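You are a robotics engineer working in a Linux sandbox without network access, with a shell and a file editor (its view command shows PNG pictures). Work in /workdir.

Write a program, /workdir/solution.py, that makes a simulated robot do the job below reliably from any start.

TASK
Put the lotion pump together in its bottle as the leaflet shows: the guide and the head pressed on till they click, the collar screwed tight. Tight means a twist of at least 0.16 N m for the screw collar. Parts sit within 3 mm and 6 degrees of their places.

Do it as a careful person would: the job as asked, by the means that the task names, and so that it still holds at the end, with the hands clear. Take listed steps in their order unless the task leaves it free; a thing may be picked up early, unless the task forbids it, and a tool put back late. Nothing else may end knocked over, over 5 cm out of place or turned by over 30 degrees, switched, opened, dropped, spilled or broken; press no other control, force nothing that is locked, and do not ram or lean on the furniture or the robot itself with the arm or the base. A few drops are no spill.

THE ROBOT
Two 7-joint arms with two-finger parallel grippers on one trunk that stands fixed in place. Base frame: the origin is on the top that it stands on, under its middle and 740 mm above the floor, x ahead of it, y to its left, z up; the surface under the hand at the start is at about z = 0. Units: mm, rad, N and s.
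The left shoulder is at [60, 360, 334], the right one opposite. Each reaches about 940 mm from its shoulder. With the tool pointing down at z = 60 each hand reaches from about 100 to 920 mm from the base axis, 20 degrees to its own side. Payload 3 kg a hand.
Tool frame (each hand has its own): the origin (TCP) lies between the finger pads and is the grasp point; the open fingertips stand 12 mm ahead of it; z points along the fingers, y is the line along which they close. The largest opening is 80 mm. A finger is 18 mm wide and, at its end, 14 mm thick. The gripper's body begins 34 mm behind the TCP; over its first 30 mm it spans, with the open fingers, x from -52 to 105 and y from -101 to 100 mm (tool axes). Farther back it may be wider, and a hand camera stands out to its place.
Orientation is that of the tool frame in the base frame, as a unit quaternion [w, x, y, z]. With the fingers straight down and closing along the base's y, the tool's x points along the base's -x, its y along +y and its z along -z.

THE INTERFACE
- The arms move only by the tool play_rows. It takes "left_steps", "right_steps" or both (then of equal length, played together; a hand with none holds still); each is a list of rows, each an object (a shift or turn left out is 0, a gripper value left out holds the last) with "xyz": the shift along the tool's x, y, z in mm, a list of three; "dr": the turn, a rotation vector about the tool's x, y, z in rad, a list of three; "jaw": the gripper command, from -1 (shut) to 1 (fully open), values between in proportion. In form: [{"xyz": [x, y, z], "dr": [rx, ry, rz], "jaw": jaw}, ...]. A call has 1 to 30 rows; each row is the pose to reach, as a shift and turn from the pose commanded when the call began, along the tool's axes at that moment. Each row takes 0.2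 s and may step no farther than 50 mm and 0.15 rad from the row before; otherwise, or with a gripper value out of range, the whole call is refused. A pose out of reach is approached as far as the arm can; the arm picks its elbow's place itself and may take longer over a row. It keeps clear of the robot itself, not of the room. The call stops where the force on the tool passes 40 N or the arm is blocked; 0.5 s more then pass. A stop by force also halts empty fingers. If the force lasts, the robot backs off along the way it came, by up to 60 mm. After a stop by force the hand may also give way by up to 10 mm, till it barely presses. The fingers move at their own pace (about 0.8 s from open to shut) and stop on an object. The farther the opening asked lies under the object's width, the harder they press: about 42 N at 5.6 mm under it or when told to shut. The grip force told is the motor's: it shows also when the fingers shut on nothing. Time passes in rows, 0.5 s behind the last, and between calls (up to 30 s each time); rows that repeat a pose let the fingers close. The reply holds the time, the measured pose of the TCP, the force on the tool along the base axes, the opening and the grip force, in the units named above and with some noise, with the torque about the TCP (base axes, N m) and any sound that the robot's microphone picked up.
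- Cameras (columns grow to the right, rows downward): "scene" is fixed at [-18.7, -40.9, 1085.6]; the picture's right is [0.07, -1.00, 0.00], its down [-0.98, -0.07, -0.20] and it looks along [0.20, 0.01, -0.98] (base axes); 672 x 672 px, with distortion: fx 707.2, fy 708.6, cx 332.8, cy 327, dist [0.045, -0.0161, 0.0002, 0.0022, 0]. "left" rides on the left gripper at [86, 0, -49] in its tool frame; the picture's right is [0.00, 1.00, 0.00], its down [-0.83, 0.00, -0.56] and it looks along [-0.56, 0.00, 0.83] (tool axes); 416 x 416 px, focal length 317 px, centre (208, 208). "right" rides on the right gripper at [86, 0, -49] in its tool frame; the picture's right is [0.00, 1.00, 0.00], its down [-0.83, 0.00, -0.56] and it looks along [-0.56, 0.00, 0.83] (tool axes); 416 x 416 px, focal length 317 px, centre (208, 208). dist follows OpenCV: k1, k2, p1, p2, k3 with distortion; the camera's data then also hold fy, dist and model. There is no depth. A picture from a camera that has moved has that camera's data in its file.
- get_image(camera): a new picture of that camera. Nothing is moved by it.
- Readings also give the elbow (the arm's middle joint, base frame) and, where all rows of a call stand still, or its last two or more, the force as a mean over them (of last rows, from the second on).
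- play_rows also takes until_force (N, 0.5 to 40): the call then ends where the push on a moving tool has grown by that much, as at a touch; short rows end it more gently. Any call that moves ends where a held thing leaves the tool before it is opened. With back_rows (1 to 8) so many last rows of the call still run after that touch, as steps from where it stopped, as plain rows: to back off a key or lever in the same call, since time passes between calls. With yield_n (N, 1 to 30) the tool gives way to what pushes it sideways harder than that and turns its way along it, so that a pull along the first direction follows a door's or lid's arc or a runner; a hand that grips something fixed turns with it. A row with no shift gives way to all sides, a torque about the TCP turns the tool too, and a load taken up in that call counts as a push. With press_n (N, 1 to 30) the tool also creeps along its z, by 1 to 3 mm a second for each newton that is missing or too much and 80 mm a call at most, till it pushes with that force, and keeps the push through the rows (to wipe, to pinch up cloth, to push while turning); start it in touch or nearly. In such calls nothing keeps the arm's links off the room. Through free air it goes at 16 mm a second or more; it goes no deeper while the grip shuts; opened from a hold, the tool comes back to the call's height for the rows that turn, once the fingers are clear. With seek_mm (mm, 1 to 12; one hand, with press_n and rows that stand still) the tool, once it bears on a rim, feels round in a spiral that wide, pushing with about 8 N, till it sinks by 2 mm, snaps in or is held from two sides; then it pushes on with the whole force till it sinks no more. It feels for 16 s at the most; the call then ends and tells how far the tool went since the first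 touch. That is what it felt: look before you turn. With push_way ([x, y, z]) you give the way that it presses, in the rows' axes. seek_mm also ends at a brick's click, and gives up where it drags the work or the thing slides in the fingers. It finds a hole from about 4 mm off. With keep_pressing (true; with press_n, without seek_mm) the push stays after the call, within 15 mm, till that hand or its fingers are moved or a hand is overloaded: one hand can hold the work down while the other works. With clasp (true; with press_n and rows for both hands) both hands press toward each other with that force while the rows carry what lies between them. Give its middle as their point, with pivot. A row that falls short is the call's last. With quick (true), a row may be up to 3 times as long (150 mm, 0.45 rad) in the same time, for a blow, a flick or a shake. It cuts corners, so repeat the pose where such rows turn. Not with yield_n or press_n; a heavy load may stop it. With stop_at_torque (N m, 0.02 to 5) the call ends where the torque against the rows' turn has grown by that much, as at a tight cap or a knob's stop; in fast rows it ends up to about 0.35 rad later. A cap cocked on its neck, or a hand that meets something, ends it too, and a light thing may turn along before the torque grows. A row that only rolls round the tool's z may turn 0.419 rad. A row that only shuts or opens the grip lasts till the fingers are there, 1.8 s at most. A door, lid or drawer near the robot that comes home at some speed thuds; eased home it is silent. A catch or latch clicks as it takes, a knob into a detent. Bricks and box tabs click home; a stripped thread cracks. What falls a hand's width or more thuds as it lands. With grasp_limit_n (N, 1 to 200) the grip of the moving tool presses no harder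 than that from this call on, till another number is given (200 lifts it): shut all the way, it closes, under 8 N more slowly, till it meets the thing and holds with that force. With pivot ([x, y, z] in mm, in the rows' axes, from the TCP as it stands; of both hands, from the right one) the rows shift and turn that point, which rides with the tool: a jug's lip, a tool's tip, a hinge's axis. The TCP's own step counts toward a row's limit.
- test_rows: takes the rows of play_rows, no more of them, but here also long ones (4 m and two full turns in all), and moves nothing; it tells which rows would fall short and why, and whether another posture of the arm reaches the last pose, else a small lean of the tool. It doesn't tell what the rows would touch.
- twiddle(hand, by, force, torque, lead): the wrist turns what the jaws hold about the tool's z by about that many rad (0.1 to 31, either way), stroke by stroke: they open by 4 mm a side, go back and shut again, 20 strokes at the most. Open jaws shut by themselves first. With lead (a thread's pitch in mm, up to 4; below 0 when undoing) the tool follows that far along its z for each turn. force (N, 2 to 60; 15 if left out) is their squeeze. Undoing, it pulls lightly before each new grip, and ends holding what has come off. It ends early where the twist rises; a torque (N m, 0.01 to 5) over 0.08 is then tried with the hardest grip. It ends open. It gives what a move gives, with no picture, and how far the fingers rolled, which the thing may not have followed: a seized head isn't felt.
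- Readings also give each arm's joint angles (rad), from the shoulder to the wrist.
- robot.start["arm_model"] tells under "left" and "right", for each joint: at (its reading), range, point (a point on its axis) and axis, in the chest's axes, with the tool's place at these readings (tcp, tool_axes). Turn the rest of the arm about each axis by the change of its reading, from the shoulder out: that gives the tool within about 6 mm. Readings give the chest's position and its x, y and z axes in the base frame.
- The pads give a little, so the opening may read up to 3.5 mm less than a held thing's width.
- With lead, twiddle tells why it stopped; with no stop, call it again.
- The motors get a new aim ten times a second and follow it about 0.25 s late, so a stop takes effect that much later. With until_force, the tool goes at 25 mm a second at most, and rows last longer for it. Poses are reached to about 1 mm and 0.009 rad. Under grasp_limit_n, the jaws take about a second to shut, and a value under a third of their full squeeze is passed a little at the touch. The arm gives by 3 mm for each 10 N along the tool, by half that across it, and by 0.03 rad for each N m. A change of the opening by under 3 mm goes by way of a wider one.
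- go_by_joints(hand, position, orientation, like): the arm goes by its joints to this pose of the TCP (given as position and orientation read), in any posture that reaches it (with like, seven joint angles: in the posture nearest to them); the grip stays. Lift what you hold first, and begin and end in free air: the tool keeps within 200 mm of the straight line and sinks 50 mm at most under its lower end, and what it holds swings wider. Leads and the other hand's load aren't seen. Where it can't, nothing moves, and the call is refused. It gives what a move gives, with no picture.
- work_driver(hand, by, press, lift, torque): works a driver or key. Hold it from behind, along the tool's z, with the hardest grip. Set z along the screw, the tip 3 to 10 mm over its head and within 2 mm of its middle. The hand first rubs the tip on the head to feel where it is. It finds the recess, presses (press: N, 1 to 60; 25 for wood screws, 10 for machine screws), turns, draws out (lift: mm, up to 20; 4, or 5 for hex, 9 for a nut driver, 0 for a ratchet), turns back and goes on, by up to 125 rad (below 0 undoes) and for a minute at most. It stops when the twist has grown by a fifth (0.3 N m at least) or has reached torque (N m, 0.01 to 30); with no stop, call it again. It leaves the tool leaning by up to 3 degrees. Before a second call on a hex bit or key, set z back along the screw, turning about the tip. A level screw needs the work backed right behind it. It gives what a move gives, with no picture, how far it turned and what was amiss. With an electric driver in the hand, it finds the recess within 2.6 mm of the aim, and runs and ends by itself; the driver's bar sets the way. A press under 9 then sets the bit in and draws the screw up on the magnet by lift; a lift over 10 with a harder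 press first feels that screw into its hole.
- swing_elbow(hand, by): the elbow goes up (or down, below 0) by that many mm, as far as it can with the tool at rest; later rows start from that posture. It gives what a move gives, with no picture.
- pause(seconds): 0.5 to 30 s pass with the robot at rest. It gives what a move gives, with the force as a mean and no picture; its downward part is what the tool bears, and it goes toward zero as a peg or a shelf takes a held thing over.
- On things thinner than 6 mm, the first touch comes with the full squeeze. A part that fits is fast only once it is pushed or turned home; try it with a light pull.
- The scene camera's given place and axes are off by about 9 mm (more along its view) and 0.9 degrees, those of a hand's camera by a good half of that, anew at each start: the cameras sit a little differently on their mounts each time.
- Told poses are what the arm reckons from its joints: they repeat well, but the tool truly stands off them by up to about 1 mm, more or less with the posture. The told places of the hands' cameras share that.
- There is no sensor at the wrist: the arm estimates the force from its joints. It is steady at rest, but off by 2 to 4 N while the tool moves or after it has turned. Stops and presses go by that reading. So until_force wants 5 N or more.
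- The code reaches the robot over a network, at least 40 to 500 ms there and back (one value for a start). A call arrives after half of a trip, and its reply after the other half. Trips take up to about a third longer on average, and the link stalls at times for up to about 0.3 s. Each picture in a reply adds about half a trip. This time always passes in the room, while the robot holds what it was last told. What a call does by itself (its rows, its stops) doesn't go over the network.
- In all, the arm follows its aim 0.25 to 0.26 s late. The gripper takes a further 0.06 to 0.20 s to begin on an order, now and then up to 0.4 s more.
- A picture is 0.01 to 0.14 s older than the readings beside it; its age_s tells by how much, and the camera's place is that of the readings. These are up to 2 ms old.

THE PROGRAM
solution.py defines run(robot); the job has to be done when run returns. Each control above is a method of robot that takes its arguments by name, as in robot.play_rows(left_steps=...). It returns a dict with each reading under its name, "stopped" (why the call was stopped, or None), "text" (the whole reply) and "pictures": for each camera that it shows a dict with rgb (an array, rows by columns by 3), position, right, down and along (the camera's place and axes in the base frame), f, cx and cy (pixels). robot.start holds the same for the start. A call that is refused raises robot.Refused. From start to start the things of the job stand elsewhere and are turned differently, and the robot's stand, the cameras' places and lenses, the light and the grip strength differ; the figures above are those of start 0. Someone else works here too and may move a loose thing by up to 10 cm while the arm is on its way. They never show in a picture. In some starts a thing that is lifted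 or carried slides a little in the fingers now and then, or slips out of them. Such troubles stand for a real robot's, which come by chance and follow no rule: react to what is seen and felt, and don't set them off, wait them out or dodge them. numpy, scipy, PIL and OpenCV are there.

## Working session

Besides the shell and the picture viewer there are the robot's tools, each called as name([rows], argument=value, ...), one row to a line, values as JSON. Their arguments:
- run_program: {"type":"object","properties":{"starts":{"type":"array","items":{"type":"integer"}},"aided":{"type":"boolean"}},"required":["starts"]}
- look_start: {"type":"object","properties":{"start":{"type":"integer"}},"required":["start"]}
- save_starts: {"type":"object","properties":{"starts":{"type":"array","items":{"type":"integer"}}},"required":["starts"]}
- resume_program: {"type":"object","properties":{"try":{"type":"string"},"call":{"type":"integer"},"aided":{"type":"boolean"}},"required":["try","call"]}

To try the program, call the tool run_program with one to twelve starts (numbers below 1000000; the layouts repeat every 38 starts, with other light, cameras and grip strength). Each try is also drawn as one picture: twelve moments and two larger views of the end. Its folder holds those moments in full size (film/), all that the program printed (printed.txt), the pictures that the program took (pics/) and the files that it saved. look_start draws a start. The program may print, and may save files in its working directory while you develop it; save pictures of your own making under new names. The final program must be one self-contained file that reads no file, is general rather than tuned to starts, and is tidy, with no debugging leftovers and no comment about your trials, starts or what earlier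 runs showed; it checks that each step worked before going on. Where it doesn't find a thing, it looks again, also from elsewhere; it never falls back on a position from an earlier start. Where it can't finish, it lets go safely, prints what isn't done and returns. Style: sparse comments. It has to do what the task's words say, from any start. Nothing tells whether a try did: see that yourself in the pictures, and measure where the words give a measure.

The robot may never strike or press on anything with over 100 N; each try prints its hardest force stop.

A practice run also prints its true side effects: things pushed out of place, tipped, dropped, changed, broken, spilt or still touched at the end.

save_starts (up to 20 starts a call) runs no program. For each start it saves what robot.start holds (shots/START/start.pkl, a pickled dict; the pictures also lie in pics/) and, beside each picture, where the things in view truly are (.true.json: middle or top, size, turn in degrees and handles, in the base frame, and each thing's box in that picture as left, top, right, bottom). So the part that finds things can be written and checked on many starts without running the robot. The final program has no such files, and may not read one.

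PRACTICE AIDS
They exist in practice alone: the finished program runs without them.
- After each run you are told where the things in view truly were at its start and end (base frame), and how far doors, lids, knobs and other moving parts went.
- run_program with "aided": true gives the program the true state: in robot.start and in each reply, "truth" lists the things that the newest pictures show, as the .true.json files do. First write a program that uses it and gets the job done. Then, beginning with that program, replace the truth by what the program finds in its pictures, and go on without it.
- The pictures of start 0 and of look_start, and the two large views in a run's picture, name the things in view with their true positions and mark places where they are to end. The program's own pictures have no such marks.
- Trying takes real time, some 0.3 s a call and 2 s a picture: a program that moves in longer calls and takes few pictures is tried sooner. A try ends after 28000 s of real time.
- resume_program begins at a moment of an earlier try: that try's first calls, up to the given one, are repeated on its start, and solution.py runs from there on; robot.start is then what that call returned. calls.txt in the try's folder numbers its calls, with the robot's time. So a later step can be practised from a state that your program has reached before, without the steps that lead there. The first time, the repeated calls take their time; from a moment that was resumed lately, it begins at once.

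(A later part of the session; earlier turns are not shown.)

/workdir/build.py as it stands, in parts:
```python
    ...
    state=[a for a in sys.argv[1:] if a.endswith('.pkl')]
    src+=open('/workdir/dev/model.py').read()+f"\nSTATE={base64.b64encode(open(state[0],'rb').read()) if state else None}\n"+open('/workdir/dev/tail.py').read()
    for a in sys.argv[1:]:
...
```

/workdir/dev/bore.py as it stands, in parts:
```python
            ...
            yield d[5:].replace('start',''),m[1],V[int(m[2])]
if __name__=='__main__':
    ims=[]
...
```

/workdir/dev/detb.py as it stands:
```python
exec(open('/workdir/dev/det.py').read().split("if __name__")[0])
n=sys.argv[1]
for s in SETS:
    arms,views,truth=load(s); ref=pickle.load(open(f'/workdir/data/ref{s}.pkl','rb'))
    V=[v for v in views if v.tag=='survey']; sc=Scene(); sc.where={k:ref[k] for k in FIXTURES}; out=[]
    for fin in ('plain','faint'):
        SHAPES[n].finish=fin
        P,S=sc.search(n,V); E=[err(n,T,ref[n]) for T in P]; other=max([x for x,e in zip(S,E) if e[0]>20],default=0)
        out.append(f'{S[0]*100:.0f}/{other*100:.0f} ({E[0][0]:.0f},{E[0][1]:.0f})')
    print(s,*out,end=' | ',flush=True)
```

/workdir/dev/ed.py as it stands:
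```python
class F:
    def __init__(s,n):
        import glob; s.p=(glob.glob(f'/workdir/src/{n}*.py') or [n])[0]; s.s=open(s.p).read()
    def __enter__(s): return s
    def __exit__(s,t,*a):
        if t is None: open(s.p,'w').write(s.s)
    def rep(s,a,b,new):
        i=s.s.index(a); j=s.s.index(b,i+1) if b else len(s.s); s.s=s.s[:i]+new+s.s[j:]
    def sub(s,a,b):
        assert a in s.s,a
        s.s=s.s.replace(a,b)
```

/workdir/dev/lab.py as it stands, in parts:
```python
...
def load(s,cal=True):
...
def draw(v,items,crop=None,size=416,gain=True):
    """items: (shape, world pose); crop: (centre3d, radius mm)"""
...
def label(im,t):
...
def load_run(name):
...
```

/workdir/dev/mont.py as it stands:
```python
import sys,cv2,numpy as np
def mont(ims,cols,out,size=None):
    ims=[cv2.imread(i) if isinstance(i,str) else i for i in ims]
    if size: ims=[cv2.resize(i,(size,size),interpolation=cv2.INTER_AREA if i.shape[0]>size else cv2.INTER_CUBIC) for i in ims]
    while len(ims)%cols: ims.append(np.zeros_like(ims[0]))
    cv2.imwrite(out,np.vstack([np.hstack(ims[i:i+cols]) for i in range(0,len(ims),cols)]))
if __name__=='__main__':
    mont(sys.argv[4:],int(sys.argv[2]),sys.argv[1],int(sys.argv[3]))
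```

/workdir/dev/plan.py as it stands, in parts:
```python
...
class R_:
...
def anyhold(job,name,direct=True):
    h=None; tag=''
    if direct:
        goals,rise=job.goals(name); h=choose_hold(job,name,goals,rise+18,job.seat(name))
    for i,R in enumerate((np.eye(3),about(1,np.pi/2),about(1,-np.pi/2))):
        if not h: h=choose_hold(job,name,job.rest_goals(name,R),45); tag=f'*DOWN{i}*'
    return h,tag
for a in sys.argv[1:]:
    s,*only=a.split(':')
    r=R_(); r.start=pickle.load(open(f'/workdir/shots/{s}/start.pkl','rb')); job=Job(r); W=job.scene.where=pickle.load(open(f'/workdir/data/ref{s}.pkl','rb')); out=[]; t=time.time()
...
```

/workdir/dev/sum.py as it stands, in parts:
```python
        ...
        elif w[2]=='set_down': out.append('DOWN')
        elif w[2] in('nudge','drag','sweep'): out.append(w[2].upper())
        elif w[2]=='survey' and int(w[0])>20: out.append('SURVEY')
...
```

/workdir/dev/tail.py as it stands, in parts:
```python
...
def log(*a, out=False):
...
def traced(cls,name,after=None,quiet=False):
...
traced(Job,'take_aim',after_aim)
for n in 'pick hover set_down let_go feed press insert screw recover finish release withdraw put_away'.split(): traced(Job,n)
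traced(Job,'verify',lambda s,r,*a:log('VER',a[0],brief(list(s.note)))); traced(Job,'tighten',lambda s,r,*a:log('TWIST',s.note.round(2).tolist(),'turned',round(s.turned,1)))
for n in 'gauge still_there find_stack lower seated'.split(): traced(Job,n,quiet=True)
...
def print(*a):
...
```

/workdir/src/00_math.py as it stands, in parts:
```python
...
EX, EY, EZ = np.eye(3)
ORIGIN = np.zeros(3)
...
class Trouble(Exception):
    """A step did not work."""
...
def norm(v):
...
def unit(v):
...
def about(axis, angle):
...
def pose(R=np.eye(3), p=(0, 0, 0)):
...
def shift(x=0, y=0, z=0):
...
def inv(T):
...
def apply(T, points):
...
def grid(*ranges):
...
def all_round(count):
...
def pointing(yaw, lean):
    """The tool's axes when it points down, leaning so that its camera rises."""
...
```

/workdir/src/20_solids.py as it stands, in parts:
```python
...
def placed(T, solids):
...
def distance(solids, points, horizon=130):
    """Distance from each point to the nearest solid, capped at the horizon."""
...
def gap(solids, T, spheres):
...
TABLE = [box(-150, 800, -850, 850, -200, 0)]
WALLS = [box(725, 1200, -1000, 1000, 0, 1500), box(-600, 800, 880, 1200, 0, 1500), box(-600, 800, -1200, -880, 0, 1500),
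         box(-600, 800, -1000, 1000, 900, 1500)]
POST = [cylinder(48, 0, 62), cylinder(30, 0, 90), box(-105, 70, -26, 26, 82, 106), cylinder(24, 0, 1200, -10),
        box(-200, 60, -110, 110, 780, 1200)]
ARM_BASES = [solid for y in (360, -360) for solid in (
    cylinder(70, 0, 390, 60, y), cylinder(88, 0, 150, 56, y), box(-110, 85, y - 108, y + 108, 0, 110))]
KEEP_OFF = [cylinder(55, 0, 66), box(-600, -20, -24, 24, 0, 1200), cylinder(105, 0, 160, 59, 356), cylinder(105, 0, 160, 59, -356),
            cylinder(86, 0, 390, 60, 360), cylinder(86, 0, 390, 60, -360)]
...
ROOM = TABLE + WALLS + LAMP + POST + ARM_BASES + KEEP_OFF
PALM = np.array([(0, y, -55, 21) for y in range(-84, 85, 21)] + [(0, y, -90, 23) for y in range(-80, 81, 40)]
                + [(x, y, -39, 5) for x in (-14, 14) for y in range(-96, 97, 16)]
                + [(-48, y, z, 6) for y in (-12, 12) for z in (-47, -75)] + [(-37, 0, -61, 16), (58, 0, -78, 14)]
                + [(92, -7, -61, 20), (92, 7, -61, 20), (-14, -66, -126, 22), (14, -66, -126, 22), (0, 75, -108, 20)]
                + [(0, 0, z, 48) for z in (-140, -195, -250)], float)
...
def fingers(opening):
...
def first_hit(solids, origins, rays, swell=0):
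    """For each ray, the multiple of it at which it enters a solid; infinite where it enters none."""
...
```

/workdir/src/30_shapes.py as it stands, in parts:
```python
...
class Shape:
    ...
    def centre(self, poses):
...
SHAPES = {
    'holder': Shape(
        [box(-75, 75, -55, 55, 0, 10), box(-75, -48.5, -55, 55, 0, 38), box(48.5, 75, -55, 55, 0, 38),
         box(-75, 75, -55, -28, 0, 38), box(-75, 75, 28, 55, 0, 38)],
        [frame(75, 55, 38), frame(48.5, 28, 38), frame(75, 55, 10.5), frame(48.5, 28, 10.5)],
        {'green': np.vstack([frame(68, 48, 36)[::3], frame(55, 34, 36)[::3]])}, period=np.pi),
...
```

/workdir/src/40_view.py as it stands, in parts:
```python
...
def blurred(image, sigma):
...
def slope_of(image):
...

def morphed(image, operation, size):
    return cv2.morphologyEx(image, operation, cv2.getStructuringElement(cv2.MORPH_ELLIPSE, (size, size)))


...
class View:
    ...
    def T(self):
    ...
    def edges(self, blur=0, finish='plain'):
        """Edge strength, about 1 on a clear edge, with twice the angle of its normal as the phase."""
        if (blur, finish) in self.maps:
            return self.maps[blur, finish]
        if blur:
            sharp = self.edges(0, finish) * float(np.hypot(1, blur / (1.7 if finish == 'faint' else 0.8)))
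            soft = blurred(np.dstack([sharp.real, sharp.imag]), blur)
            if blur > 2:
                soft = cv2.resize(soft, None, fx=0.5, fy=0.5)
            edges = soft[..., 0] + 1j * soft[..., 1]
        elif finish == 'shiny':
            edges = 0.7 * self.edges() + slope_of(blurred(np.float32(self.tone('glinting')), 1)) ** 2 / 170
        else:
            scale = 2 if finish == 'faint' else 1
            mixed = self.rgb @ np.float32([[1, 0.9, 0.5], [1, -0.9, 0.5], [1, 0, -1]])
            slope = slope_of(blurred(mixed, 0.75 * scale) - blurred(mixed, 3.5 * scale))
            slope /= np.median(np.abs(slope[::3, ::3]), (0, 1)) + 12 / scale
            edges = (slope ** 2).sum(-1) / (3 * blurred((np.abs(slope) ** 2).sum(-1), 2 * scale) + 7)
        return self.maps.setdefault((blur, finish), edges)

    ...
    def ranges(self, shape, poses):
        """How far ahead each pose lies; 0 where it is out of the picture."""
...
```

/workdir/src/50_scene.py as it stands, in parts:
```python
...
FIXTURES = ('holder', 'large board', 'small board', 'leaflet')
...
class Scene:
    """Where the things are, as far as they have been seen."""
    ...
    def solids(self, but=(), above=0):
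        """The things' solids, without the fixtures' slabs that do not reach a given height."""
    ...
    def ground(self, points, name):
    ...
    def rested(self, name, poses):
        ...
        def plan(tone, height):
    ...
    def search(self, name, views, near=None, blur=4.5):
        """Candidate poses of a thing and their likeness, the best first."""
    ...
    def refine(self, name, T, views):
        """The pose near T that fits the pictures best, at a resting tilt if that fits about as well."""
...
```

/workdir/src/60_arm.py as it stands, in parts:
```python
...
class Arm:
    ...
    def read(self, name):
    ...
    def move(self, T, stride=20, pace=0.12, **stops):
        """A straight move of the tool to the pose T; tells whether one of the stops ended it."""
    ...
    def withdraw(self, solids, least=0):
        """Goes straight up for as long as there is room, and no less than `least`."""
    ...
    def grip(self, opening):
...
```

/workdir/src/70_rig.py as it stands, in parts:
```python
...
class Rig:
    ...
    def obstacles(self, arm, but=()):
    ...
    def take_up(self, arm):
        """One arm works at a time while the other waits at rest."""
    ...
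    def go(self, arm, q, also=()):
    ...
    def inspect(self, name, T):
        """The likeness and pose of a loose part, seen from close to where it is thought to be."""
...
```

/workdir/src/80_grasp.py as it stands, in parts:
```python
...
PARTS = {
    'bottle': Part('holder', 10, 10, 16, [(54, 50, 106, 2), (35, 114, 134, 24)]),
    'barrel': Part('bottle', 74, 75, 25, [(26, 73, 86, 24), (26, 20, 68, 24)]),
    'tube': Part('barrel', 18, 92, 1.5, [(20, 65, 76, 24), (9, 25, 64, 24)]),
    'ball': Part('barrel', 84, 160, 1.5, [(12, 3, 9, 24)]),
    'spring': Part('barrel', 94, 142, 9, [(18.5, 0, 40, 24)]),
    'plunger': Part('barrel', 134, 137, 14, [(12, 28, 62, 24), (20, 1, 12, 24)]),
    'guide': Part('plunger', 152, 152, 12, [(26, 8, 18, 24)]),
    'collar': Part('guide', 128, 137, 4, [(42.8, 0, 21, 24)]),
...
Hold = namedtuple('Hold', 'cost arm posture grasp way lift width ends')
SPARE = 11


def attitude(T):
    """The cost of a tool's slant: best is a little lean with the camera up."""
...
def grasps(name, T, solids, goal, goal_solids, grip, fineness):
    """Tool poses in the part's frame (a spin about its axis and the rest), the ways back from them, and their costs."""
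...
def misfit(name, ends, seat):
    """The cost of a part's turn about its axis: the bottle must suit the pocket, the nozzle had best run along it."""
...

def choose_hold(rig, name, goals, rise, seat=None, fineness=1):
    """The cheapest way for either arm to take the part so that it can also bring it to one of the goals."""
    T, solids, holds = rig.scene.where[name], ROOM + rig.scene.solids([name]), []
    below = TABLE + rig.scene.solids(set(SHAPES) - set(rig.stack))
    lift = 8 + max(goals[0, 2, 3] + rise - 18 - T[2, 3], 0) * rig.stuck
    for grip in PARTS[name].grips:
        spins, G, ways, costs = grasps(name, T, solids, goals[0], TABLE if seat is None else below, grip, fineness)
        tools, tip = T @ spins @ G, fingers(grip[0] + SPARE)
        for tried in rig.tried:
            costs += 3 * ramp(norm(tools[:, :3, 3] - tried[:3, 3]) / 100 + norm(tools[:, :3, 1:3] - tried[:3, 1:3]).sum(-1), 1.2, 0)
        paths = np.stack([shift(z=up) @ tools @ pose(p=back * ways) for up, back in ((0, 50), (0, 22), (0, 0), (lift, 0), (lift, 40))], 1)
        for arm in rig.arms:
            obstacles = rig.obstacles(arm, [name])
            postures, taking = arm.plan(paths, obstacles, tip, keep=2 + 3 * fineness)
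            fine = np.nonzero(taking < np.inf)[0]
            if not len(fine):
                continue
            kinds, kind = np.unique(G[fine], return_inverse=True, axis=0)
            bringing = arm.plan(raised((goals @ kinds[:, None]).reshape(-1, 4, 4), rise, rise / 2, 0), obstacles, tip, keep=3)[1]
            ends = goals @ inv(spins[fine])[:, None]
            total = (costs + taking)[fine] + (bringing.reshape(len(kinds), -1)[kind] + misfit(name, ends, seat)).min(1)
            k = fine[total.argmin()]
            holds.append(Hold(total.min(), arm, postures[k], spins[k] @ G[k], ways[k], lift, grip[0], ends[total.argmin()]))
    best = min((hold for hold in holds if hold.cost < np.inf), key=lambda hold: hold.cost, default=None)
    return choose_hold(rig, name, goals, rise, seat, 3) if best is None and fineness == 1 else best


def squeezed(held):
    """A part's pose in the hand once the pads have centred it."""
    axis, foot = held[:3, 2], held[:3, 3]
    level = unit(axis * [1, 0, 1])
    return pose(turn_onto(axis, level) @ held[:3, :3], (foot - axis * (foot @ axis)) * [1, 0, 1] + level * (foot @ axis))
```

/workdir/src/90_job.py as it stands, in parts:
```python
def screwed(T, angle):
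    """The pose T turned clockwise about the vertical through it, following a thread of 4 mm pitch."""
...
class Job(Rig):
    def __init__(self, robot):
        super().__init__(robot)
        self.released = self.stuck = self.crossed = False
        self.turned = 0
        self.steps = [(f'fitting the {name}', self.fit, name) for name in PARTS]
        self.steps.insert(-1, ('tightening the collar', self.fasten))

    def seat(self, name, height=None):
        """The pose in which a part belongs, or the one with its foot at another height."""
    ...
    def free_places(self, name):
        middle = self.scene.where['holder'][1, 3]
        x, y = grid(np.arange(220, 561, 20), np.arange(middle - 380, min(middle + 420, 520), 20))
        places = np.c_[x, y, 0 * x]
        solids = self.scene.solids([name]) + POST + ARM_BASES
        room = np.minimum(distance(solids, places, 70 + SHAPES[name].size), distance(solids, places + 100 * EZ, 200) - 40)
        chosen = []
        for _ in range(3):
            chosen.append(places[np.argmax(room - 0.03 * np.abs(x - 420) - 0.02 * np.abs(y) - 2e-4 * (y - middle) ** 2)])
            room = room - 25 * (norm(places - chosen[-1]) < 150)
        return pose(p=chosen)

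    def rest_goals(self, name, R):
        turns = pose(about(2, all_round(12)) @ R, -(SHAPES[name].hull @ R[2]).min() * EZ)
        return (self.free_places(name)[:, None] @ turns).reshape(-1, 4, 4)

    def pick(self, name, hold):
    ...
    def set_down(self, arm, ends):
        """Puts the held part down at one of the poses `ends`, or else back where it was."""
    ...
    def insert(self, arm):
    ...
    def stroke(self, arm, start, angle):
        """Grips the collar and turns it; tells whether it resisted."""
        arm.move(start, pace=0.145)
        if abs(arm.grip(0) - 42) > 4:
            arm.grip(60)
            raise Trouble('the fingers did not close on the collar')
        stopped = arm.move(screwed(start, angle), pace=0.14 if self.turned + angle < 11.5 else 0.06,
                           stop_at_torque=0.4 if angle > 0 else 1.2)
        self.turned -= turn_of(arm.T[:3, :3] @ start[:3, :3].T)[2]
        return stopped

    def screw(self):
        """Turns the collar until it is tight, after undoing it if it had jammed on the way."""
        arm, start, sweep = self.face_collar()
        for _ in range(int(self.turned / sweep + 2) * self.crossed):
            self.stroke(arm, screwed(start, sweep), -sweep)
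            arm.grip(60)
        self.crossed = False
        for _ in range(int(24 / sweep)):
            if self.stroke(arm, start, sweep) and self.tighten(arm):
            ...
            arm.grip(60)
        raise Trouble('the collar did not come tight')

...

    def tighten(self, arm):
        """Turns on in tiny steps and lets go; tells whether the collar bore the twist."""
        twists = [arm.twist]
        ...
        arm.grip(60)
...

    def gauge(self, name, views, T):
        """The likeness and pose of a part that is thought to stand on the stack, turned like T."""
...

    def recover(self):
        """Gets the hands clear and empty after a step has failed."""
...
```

```bash
cd /workdir; cat > /tmp/e.py <<'E'
import sys; sys.path.insert(0,'dev')
from ed import F
with F('40') as f:
    f.sub("blur / (1.7 if finish == 'faint' else 0.8)","blur / (1.2 if finish == 'faint' else 0.8)")
    f.rep("        else:\n            scale = 2","        return self.maps.setdefault","""        elif finish == 'faint':
            edges = 0.6 * (self.edges() + edges_of(self.rgb, 2))
        else:
            edges = edges_of(self.rgb, 1)
""")
    f.sub("def morphed(",'''def edges_of(rgb, scale):
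    """Edge strength, about 1 on a clear edge, with twice the angle of its normal as the phase."""
    mixed = rgb @ np.float32([[1, 0.9, 0.5], [1, -0.9, 0.5], [1, 0, -1]])
    slope = slope_of(blurred(mixed, 0.75 * scale) - blurred(mixed, 3.5 * scale))
    slope /= np.median(np.abs(slope[::3, ::3]), (0, 1)) + 12 / scale
    return (slope ** 2).sum(-1) / (3 * blurred((np.abs(slope) ** 2).sum(-1), 2 * scale) + 7)


def morphed(''')
    f.sub('''        """Edge strength, about 1 on a clear edge, with twice the angle of its normal as the phase."""
        if (blur''','''        if (blur''')
with F('90') as f:
    f.rep("        self.crossed = False\n        for _ in range(int(24","        raise Trouble('the collar did not come","""        self.crossed, borne = False, 0
        for _ in range(int(27 / sweep)):
            borne = borne + 1 if self.stroke(arm, start, sweep) > 0.25 else 0
            if borne == 2:
                return arm.withdraw(self.obstacles(arm), 45)
""")
    f.sub("            self.stroke(arm, screwed(start, sweep), -sweep)\n            arm.grip(60)\n","            self.stroke(arm, screwed(start, sweep), -sweep)\n")
    f.sub('''"""Grips the collar and turns it; tells whether it resisted."""''','''"""Grips the collar, turns it and lets go; gives the twist that it bore if it resisted."""''')
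    f.sub("        return stopped\n","""        first = last = arm.twist
        for _ in range(6 * stopped * (angle > 0)):
            if last < first + 0.55:
                arm.move(screwed(arm.aim, 0.02))
                last = arm.twist
        arm.grip(60)
        return (last - arm.twist) * stopped
""")
    f.rep("    def tighten(self","    def gauge","")
    f.sub("Turns the collar until it is tight,","Turns the collar until it has borne a firm twist twice,")
with F('dev/tail.py') as f:
    f.rep("traced(Job,'tighten'","\n","traced(Job,'stroke',lambda s,r,*a:r and log('TWIST',round(r,2),'turned',round(s.turned,1)))")
E
python3 /tmp/e.py; sed -i 's/for s in SETS:/for s in SETS[:-2:2]:/' dev/detb.py; python3 dev/detb.py bottle; cat > /tmp/v.py <<'E'
exec(open('/workdir/dev/lab.py').read())
for run,ks in (('038_6',(21,22)),('038_6',range(23,37)),('038_1',range(25,39)),('038_1',(39,40))):
  V=load_run(run); vs=[V[k] for k in ks]; sc=Scene(); sc.where={n:T for n,T in vs[0].where.items() if n in FIXTURES}
  for fin in ('plain','faint'):
    SHAPES['bottle'].finish=fin
    P,S=sc.search('bottle',vs,**(dict(near=vs[0].where['bottle'],blur=2.5) if len(vs)==2 else {})); c=SHAPES['bottle'].centre(P)
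    print(run,len(vs),fin,S[0].round(2),c[0],P[0][2,:3],max([0,*S[norm(c-c[0])>30]]))
E
python3 /tmp/v.py
```

```text
0 57/21 (1,1) 62/26 (1,1) | 2 48/14 (1,1) 48/19 (1,1) | 4 47/22 (1,1) 51/25 (1,1) | 6 42/11 (0,1) 46/15 (1,1) | 8 40/16 (1,0) 46/18 (1,2) | 10 56/19 (0,1) 57/20 (0,1) | 13 51/19 (1,2) 49/19 (0,1) | 15 52/15 (1,2) 52/13 (1,0) | 20 52/23 (1,0) 54/25 (1,1) | 26 57/27 (1,1) 58/30 (0,2) | 30 51/19 (1,2) 55/20 (1,2) | 33 47/8 (1,1) 50/11 (1,1) | 038_6 2 plain 0.17 [601.25 346.74  67.81] [ 0.01 -0.    1.  ] 0.05256506594806863
038_6 2 faint 0.23 [601.28 347.07  67.81] [-0.02  0.    1.  ] 0.05992543662690208
038_6 14 plain 0.14 [ 223.22 -278.91   57.94] [ 1.   -0.01  0.01] 0.08626758920634144
038_6 14 faint 0.16 [ 223.35 -278.38   57.71] [ 1.   -0.01  0.01] 0.09116255429993973
038_1 14 plain 0.29 [533.74 515.94  52.77] [ 0.99 -0.03 -0.11] 0.07670319092888428
038_1 14 faint 0.29 [533.28 515.15  52.2 ] [ 1.   -0.05 -0.08] 0.08990861388633004
038_1 2 plain 0.47 [539.07 519.98  48.16] [ 1.   -0.    0.01] 0.13561841136764857
038_1 2 faint 0.47 [539.44 520.46  47.56] [ 1. -0.  0.] 0.19909860300085364
```

```bash
cd /workdir; cat > /tmp/v.py <<'E'
exec(open('/workdir/dev/lab.py').read())
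arms,views,truth=load(5); W=pickle.load(open(f'/workdir/data/ref5.pkl','rb'))
print(truth['steel valve ball']['centre'],truth['lotion pump leaflet']); L=W['leaflet']; print(L,apply(inv(L),W['ball'][:3,3]))
ims=[]; n='ball'; c=SHAPES[n].centre(W[n])
for v in [v for v in views if v.ranges(SHAPES[n],W[n])][:10]: ims.append(label(draw(v,[(SHAPES[n],W[n]),(SHAPES['leaflet'],L)],(c,200),330),apply(inv(L),v.T[:3,3]).round()))
mont(ims,5,'/tmp/a.png')
E
python3 /tmp/v.py
```

```text
[441.0, -34.0, 6.0] {'name': 'lotion pump leaflet', 'centre': [545.0, -55.0, 133.0], 'size': [420.0, 193.0, 265.0], 'yaw': -86.0, 'tilt': 0, 'foot_top_z': [0.0, 265.0]}
[[  1.    -0.07   0.04 448.41]
 [  0.07   1.     0.   -61.65]
 [ -0.04  -0.     1.     6.82]
 [  0.     0.     0.     1.  ]] [-3.94 27.77 -9.96]
```

View /tmp/a.png

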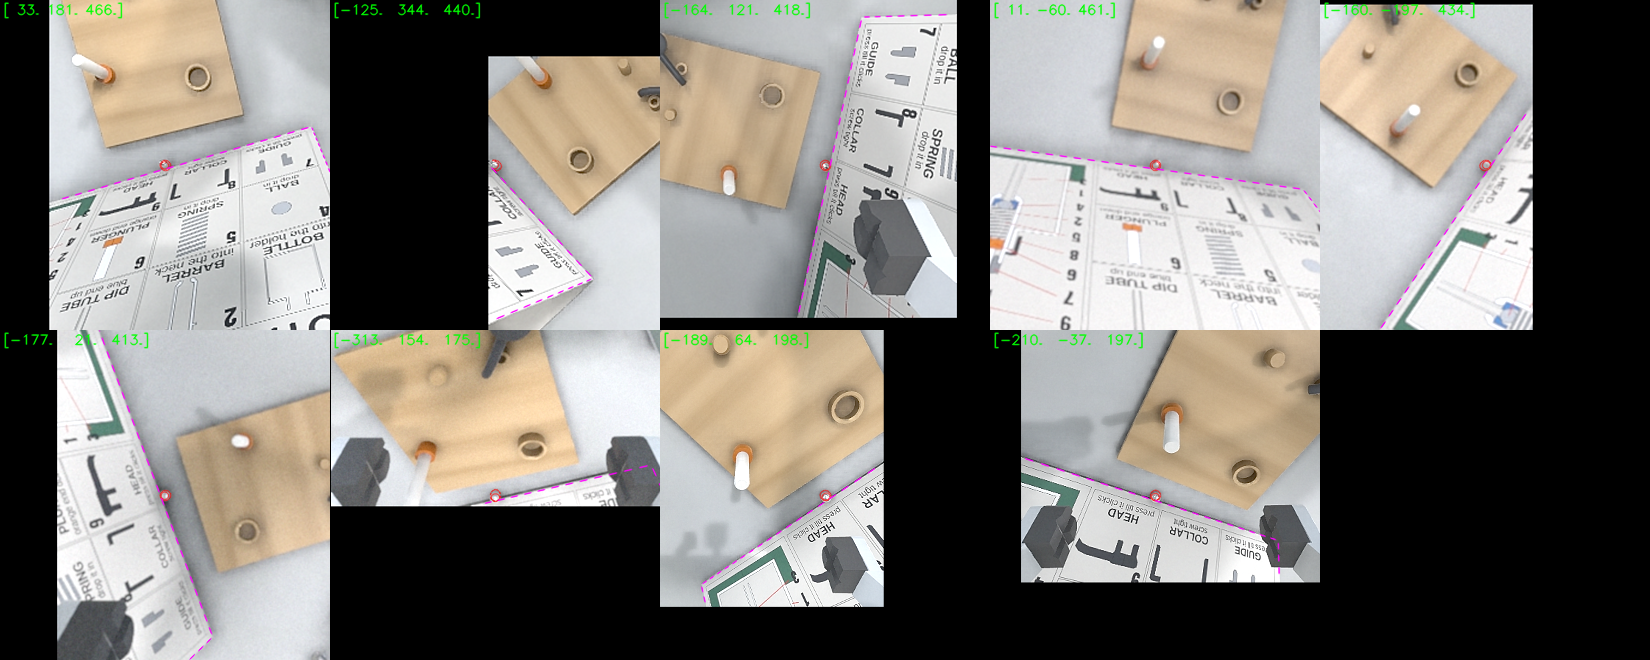

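```bash
cd /workdir; cat > /tmp/v.py <<'E'
exec(open('/workdir/dev/lab.py').read())
arms,views,truth=load(5); W=pickle.load(open(f'/workdir/data/ref5.pkl','rb')); sc=Scene(); sc.where=W
V=[v for v in views if v.tag=='survey']
W['leaflet']=sc.refine('leaflet',sc.search('leaflet',V)[0][0],V); print(W['leaflet'])
T=shift(441,-34,0); hand=np.vstack([fingers(13),fingers(23)])
for n in W: 
    if n=='leaflet': print([distance(placed(W[n],[s]),np.array([[441,-34,6.]])) for s in SHAPES[n].solids])
for lean in (0,.2,.4,.6,-.2,-.4,-.8):
  for yaw in (0.07,np.pi+.07):
    best=max((min(gap(sc.solids(['ball'])+TABLE,G,hand),gap(sc.solids(['ball'])+TABLE,G,PALM)-2),a,h) for a in range(-8,9) for h in range(4,20) for G in [T@pose(about(2,yaw))@pose(pointing(0,lean),(a,0,h))] if max(abs(apply(inv(G),[0,0,6])-[0,0,2]))<7.5)
    print(lean,round(yaw),np.round(best,1))
print(len(grasps('ball',T,ROOM+sc.solids(['ball']),shift(z=500),TABLE,PARTS['ball'].grips[0],3)[0]))
E
python3 /tmp/v.py
```

```text
[[  1.    -0.07   0.   448.9 ]
 [  0.07   1.     0.   -62.31]
 [  0.     0.     1.     5.38]
 [  0.     0.     0.     1.  ]]
[array([5.99], dtype=float32), array([13.95], dtype=float32), array([130.], dtype=float32)]Traceback (most recent call last):
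  File "/tmp/v.py", line 10, in <module>
    best=max((min(gap(sc.solids(['ball'])+TABLE,G,hand),gap(sc.solids(['ball'])+TABLE,G,PALM)-2),a,h) for a in range(-8,9) for h in range(4,20) for G in [T@pose(about(2,yaw))@pose(pointing(0,lean),(a,0,h))] if max(abs(apply(inv(G),[0,0,6])-[0,0,2]))<7.5)
ValueError: max() iterable argument is empty
```

```bash
cd /workdir; sed -i 's/if max(abs(apply(inv(G),\[0,0,6\])/if max(abs(apply(inv(G),[441,-34,6])/' /tmp/v.py; python3 /tmp/v.py | tail -15 | tr '\n' ';'
```

```text
0 0 [-7.9 -7.  11. ];0 3 [-7. -7.  6.];0.2 0 [-8.1  4.   6. ];0.2 3 [-4.3  1.  10. ];0.4 0 [-23.9  -3.   17. ];0.4 3 [-15.1  -8.    4. ];0.6 0 [-48.  -3.   4.];0.6 3 [-0.8  5.  14. ];-0.2 0 [-4.5 -1.  15. ];-0.2 3 [-0.3  2.  14. ];-0.4 0 [-5.3  3.  17. ];-0.4 3 [-23.9   3.   17. ];-0.8 0 [-28.5  -1.   17. ];-0.8 3 [-63.6  -8.   11. ];0;
```

```bash
cd /workdir; cat > /tmp/v.py <<'E'
exec(open('/workdir/dev/lab.py').read())
arms,views,truth=load(5); W=pickle.load(open(f'/workdir/data/ref5.pkl','rb')); sc=Scene(); sc.where=W
W['leaflet']=pose(about(2,.07),(448.9,-62.3,5.4)); W['ball']=T=shift(441,-34,0); pickle.dump(W,open(f'/workdir/data/ref5.pkl','wb'))
hand=np.vstack([fingers(13),fingers(23)])
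for but in (['ball'],list(PARTS)):
  for lean in np.arange(-.6,1.3,.1):
    for yaw in (0.07,np.pi+.07):
      best=max((min(gap(sc.solids(but)+TABLE,G,hand),gap(sc.solids(but)+TABLE,G,PALM)-2),a,h,gap(sc.solids(but)+TABLE,G,PALM)-2) for a in range(-8,9) for h in range(4,20) for G in [T@pose(about(2,yaw))@pose(pointing(0,lean),(a,0,h))] if max(abs(apply(inv(G),[441,-34,6])-[0,0,2]))<7.5)
      if best[0]>-1: print(round(lean,1),round(yaw),np.round(best,1),end='; ')
  print(len(grasps('ball',T,ROOM+sc.solids(but),shift(z=500),TABLE,PARTS['ball'].grips[0],3)[0]))
E
python3 /tmp/v.py
```

```text
-0.2 3 [-0.3  2.  14.   0.2]; 0.6 3 [-0.8  5.  14.   3.3]; 0.7 3 [-0.6  5.  14.   2. ]; 0
-0.4 0 [-0.9 -5.  14.   3.4]; -0.3 0 [ 0.1 -6.  14.   6.2]; -0.2 0 [ 0.6 -8.  14.   1.3]; -0.2 3 [-0.3  2.  14.   0.2]; 0.6 3 [-0.8  5.  14.   3.3]; 0.7 3 [-0.6  5.  14.   2. ]; 0
```

```bash
cd /workdir; python3 dev/plan.py 13:head 14:tube 36:spring:barrel; cat > dev/flip.py <<'E'
exec(open('/workdir/dev/plan.py').read().split('for a in sys')[0])
# every part in every resting pose at a free place: which holds exist?
for s in sys.argv[1:]:
    r=R_(); r.start=pickle.load(open(f'/workdir/shots/{s}/start.pkl','rb')); job=Job(r); W=job.scene.where=pickle.load(open(f'/workdir/data/ref{s}.pkl','rb')); rng=np.random.default_rng(int(s))
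    for name in PARTS:
        out=[]
        for rest in SHAPES[name].rests[1:]:
            T=job.scene.rested(name,job.free_places(name)[0]@pose(about(2,rng.uniform(0,6.3))@rest)); seq=[]
            for _ in range(4):
                if not SHAPES[name].period: T=T@pose(about(2,-np.arctan2(T[2,0],T[2,1]+1e-3)))
                W[name]=T; h,tag=anyhold(job,name,name!='bottle' or T[2,2]>.7)
                seq.append(f"{np.degrees(np.arccos(T[2,2].clip(-1,1))):.0f}:"+(f"{h.cost:.1f}" if h else 'NONE'))
                if not h or not tag: break
                T=job.scene.rested(name,h.ends[np.argmin(misfit(name,h.ends,None))])
            out.append('>'.join(seq))
        print(s,name,*out,end=' | ',flush=True)
        W[name]=job.seat(name); job.stack.append(name)
    print()
E
python3 dev/flip.py 0 10
```

```text
13 heaL*DOWN1* l26 6.7/-2.4/0.0 3s
14 tubL r20 3.8/1.6/0.0 1s
36 barL l26 1.7/-1.2/0.0 **spring NONE** 3s
0 bottle 90:1.5>0:0.6 90:NONE | 0 barrel 86:1.7 180:1.4>90:1.9 | 0 tube 85:2.3 180:1.6>90:3.2 | 0 ball | 0 spring 90:1.5 | 0 plunger 95:1.7 180:1.8>90:2.4 | 0 guide 66:1.5 90:2.3 180:NONE | 0 collar 90:1.4 180:2.0>90:1.4 | 0 head 81:1.7 81:1.6 180:6.4>90:1.5 | 
10 bottle 90:NONE 90:NONE | 10 barrel 86:1.8 180:1.4>90:2.5 | 10 tube 85:2.3 180:1.7>90:2.6 | 10 ball | 10 spring 90:1.5 | 10 plunger 95:1.7 180:1.7>90:1.7 | 10 guide 66:1.5 90:1.8 180:NONE | 10 collar 90:1.4 180:2.0>90:1.5 | 10 head 81:1.9 81:2.1 180:6.5>90:1.4 | 
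```

```bash
cd /workdir; cat > /tmp/v.py <<'E'
exec(open('/workdir/dev/plan.py').read().split('for a in sys')[0])
for s,name,i in (('0','bottle',2),('10','bottle',1),('10','bottle',2),('0','guide',3)):
    r=R_(); r.start=pickle.load(open(f'/workdir/shots/{s}/start.pkl','rb')); job=Job(r); W=job.scene.where=pickle.load(open(f'/workdir/data/ref{s}.pkl','rb')); rng=np.random.default_rng(int(s))
    a=rng.uniform(0,6.3,3)[i-1]
    T=W[name]=job.scene.rested(name,job.free_places(name)[0]@pose(about(2,a)@SHAPES[name].rests[i]))
    if not SHAPES[name].period: T=W[name]=T@pose(about(2,-np.arctan2(T[2,0],T[2,1]+1e-3)))
    print(s,name,T[:3,3],T[:3,2],job.free_places(name)[:,:2,3].tolist())
    for R in (np.eye(3),about(1,np.pi/2),about(1,-np.pi/2)):
      goals=job.rest_goals(name,R)
      for grip in PARTS[name].grips:
        solids=ROOM+job.scene.solids([name])
        spins,G,ways,costs=grasps(name,T,solids,goals[0],TABLE,grip,3)
        print('  ',grip,len(G),len(grasps(name,T,solids,shift(z=500),TABLE,grip,3)[0]),len(grasps(name,T,TABLE,shift(z=500),TABLE,grip,3)[0]),end='')
      print()
E
python3 /tmp/v.py
```

```text
0 bottle [560.   368.95  47.5 ] [0.99 0.13 0.  ] [[560.0, 368.9503824348259], [560.0, 368.9503824348259], [460.0, 48.95038243482588]]
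   (54, 50, 106, 2) 0 0 7   (35, 114, 134, 24) 0 0 217
   (54, 50, 106, 2) 0 0 7   (35, 114, 134, 24) 0 0 217
   (54, 50, 106, 2) 0 0 7   (35, 114, 134, 24) 0 0 217
10 bottle [560.   128.45  27.  ] [-0.26 -0.97  0.  ] [[560.0, 128.44503772944847], [360.0, 88.44503772944847], [560.0, 428.4450377294485]]
   (54, 50, 106, 2) 0 0 0   (35, 114, 134, 24) 0 0 135
   (54, 50, 106, 2) 0 0 0   (35, 114, 134, 24) 0 0 135
   (54, 50, 106, 2) 0 0 0   (35, 114, 134, 24) 0 0 135
10 bottle [560.   128.45  47.5 ] [ 0.97 -0.26  0.  ] [[560.0, 128.44503772944847], [360.0, 88.44503772944847], [560.0, 428.4450377294485]]
   (54, 50, 106, 2) 0 0 7   (35, 114, 134, 24) 0 0 217
   (54, 50, 106, 2) 0 0 7   (35, 114, 134, 24) 0 0 217
   (54, 50, 106, 2) 0 0 7   (35, 114, 134, 24) 0 0 217
0 guide [460.    48.95  18.  ] [ 0. -0. -1.] [[460.0, 48.95038243482588], [500.0, 288.9503824348259], [360.0, -391.0496175651741]]
   (26, 8, 18, 24) 0 368 504
   (26, 8, 18, 24) 0 368 504
   (26, 8, 18, 24) 0 368 504
```

```bash
cd /workdir; cat > /tmp/e.py <<'E'
import sys; sys.path.insert(0,'dev')
from ed import F
with F('80') as f:
    f.sub("[(26, 8, 18, 24)]","[(26, 8, 18, 24), (20.4, 0, 8, 24)]")
    f.sub("SPARE = 11\n","Push = namedtuple('Push', 'cost arm posture thing step start end')\nSPARE = 11\n")
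    f.sub("def squeezed(",'''def freeing_steps(scene, name, thing):
    """Short slides of the thing that run into nothing, each with the number of grasps that the part then has."""
    after, hull = copy.copy(scene), apply(scene.where[thing], SHAPES[thing].hull)
    around = WALLS + POST + ARM_BASES + scene.solids([thing])
    for angle, length in zip(*grid(all_round(12), (25, 60) if thing == name else 18)):
        step = about(2, angle) @ EX * length
        room = distance(around, hull + np.linspace(ORIGIN, step, 7)[:, None]).min(-1)
        after.where = {**scene.where, thing: shift(*step) @ scene.where[thing]}
        if room.min() > min(room[0], 4) - 1:
            yield step, sum(len(grasps(name, after.where[name], ROOM + after.solids([name]), shift(), [], grip, 1)[0])
                            for grip in PARTS[name].grips)


def choose_push(rig, name, things):
    """The best way to push one of the things with shut fingers so that the part can be taken."""
    pushes = []
    for thing in things:
        T = rig.scene.where[thing]
        own, centre = placed(T, SHAPES[thing].solids), SHAPES[thing].centre(T)
        centre[2] = min(centre[2], rig.scene.ground(centre, thing) + 12)
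        for step, count in sorted(freeing_steps(rig.scene, name, thing), key=lambda option: -option[1])[:6]:
            way = unit(step)
            behind = centre - way * (225 - min(first_hit(own, centre - 200 * way, way), 200))
            yaw, lean = grid(all_round(12), (-0.5, -0.25, 0, 0.25, 0.5, 0.8))
            starts = pose(pointing(yaw, lean), behind * [1, 1, 0] + (rig.scene.ground(centre, thing) + 17) * EZ)
            ends = shift(*step + 14 * way) @ starts
            paths = np.stack([shift(z=70) @ starts, shift(z=30) @ starts, starts, ends, shift(z=45) @ ends], 1)
            fine = (gap(own, paths[:, :3], PALM).min(1) > 16) & (gap(own, starts, fingers(0)) > 3) & (count > 0)
            for arm in rig.arms:
                postures, costs = arm.plan(paths, rig.obstacles(arm, [thing]), fingers(0))
                costs = np.where(fine, costs + attitude(starts) + np.abs(np.sin(2 * yaw)), np.inf)
                k = costs.argmin()
                pushes.append(Push(costs[k] + 20 / (count + 5) + norm(step) / 100 + (thing != name),
                                   arm, postures[k], thing, step, starts[k], ends[k]))
    return cheapest(pushes)


def squeezed(''')
    f.sub("    best = min((hold for hold in holds if hold.cost < np.inf), key=lambda hold: hold.cost, default=None)\n    return choose_hold(rig, name, goals, rise, seat, 3) if best is None and fineness == 1 else best",
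          "    return cheapest(holds) or fineness == 1 and choose_hold(rig, name, goals, rise, seat, 3)")
    f.sub("def choose_hold(",'''def cheapest(options):
    return min((option for option in options if option.cost < np.inf), key=lambda option: option.cost, default=None)


def choose_hold(''')
with F('90') as f:
    f.sub("        self.turned = 0\n","        self.turned, self.pushed = 0, []\n")
    f.sub("room = room - 25 * (norm","room = room - 45 * (norm")
    f.sub("-(SHAPES[name].hull @ R[2]).min() * EZ)","(5 - (SHAPES[name].hull @ R[2]).min()) * EZ)")
    f.rep("            for R in (np.eye(3)","    def recover",'''            holds = (choose_hold(self, name, self.rest_goals(name, about(1, tilt)), 45) for tilt in (0, -np.pi / 2, np.pi / 2))
            if hold := next(filter(None, holds), None):
                self.pick(name, hold)
                self.set_down(hold.arm, hold.ends)
            else:
                self.make_room(name)
        raise Trouble(f'no hold on the {name} lets it be put in')

    def make_room(self, name):
        """Pushes the part, or a loose thing right beside it, a little way along the table."""
        where = self.scene.where
        hull = apply(where[name], SHAPES[name].hull)
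        push = choose_push(self, name, [thing for thing, T in where.items() if thing == name or thing not in self.stack + self.pushed
                                        and distance(placed(T, SHAPES[thing].solids), hull).min() < 15])
        if not push:
            raise Trouble(f'there is no way to take the {name}')
        arm, thing = push.arm, push.thing
        self.take_up(arm)
        arm.grip(0)
        self.go(arm, push.posture)
        if arm.move(push.start, until_force=8):
            raise Trouble(f'the hand met something on its way to the {thing}')
        self.pushed.append(thing)
        arm.move(push.end, 3, until_force=18)
        where[thing] = shift(*push.step) @ where[thing]
        arm.move(shift(*-8 * unit(push.step)) @ arm.aim)
        arm.withdraw(self.obstacles(arm), 45)
        if thing != name:
            where[thing] = self.inspect(thing, where[thing])[1]

''')
    f.sub("        for _ in range(4):\n            if not (self.stuck","        for _ in range(5):\n            if not (self.stuck")
with F('dev/tail.py') as f:
    f.sub("'pick hover","'make_room pick hover")
with F('dev/sum.py') as f:
    f.sub("in('nudge','drag','sweep')","in('make_room',)")
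with F('dev/plan.py') as f:
    f.rep("            if not h:\n                st=","            if h:","""            if not h:
                hull=apply(T,SHAPES[name].hull); p=choose_push(job,name,[n for n,X in W.items() if n not in job.stack and distance(placed(X,SHAPES[n].solids),hull).min()<15])
                if p: out.append(f'PUSH {p.thing} {p.arm.side} {p.cost:.1f} {p.step} at {p.start[:3,3]} z{p.start[:3,2]}'); W[p.thing]=shift(*p.step)@W[p.thing]; h,tag=anyhold(job,name)
""")
E
python3 /tmp/e.py; python3 dev/plan.py 13:bottle:head 5:ball 36:spring; python3 dev/flip.py 3
```

```text
13 **bottle NONE** heaL*DOWN1* l26 7.0/-2.4/0.0 11s
5 **ball NONE** 8s
36 **spring NONE** 8s
3 bottle 90:NONE 90:NONE | 3 barrel 86:1.5 180:1.5>90:2.5 | 3 tube 85:2.6 180:1.5>90:3.2 | 3 ball | 3 spring 90:1.5 | 3 plunger 95:2.0 180:1.7>90:1.7 | 3 guide 66:1.6 90:2.0 180:NONE | 3 collar 90:1.4 180:2.1>90:1.6 | 3 head 81:1.6 81:1.6 180:6.7>90:1.5 | 
```

```bash
cd /workdir; cat > /tmp/v.py <<'E'
exec(open('/workdir/dev/plan.py').read().split('for a in sys')[0])
for s,name,things in (('13','bottle',['bottle']),('5','ball',['ball','leaflet']),('36','spring',['spring','small board'])):
    r=R_(); r.start=pickle.load(open(f'/workdir/shots/{s}/start.pkl','rb')); job=Job(r); W=job.scene.where=pickle.load(open(f'/workdir/data/ref{s}.pkl','rb'))
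    W[name]=job.scene.rested(name,W[name])
    for t in things: print(s,t,[(st[:2].round().tolist(),c) for st,c in freeing_steps(job.scene,name,t)])
    T=W[t]; own, centre = placed(T, SHAPES[t].solids), SHAPES[t].centre(T); centre[2]=12; print(first_hit(own,centre-200*EX,EX))
name='guide'; T=pose(about(0,np.pi),(400,300,18))
for grip in PARTS[name].grips:
  for tilt in (1.57,-1.57):
    for up in (0,3,6,10): print(grip[0],tilt,up,len(grasps(name,T,TABLE,shift(z=up)@job.rest_goals(name,about(1,tilt))[0],TABLE,grip,1)[0]),end='; ')
E
python3 /tmp/v.py
```

```text
13 bottle [([-13.0, -22.0], 0), ([-30.0, -52.0], 0), ([-0.0, -25.0], 0), ([-0.0, -60.0], 0)]
154.5087887816005
5 ball [([-12.0, 22.0], 5), ([-22.0, 12.0], 7), ([-25.0, 0.0], 3), ([-22.0, -12.0], 4), ([-13.0, -22.0], 6), ([-0.0, -25.0], 0), ([-0.0, -60.0], 0)]
5 leaflet [([18.0, 0.0], 8), ([16.0, 9.0], 8), ([9.0, 16.0], 5), ([0.0, 18.0], 0), ([-9.0, 16.0], 0), ([-16.0, 9.0], 0), ([-18.0, 0.0], 0), ([-16.0, -9.0], 0), ([-9.0, -16.0], 0), ([-0.0, -18.0], 0), ([9.0, -16.0], 4), ([16.0, -9.0], 8)]
203.53577501584795
36 spring [([-22.0, -12.0], 0), ([-52.0, -30.0], 0), ([-13.0, -22.0], 0), ([-30.0, -52.0], 0), ([-0.0, -25.0], 0), ([-0.0, -60.0], 0)]
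36 small board [([9.0, 16.0], 0), ([0.0, 18.0], 0), ([-0.0, -18.0], 0), ([9.0, -16.0], 0), ([16.0, -9.0], 0)]
134.98726993434394
26 1.57 0 0; 26 1.57 3 0; 26 1.57 6 0; 26 1.57 10 0; 26 -1.57 0 0; 26 -1.57 3 0; 26 -1.57 6 0; 26 -1.57 10 0; 20.4 1.57 0 0; 20.4 1.57 3 24; 20.4 1.57 6 24; 20.4 1.57 10 24; 20.4 -1.57 0 0; 20.4 -1.57 3 24; 20.4 -1.57 6 24; 20.4 -1.57 10 48; 
```

```bash
cd /workdir; cat > dev/map.py <<'E'
exec(open('/workdir/dev/lab.py').read())
def plan_view(W,c,r=260,size=520):
    x,y=np.meshgrid(c[0]+np.linspace(r,-r,size),c[1]+np.linspace(r,-r,size),indexing='ij'); P=np.dstack([x,y,0*x+500])
    h=lambda s:(500-first_hit(s,P,-EZ)).clip(0,500)
    sc=Scene(); sc.where=W; a,b,k=h(sc.solids()),h(POST[:4]+ARM_BASES),h(KEEP_OFF)
    im=np.dstack([(v>0)*60+np.sqrt(v)*9 for v in (k,a,b)]).clip(0,255).astype(np.uint8).copy()
    for n,T in W.items():
        p=SHAPES[n].centre(T); cv2.putText(im,n[:7],(int((c[1]+r-p[1])/2/r*size)+8,int((c[0]+r-p[0])/2/r*size)),0,0.4,(255,255,255),1,cv2.LINE_AA)
    return im
if __name__=='__main__':
    ims=[]
    for a in sys.argv[1:]:
        s,n=a.split(':'); n,k=(n+'@-1').split('@')[:2]
        W=load_run(s).raw[int(k)]['where'] if '_' in s else pickle.load(open(f'/workdir/data/ref{s}.pkl','rb')); ims.append(plan_view(W,SHAPES[n].centre(W[n])))
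    mont(ims,3,'/tmp/a.png')
E
python3 dev/map.py 13:bottle 36:spring 14:tube
```

```text
(no output)
```

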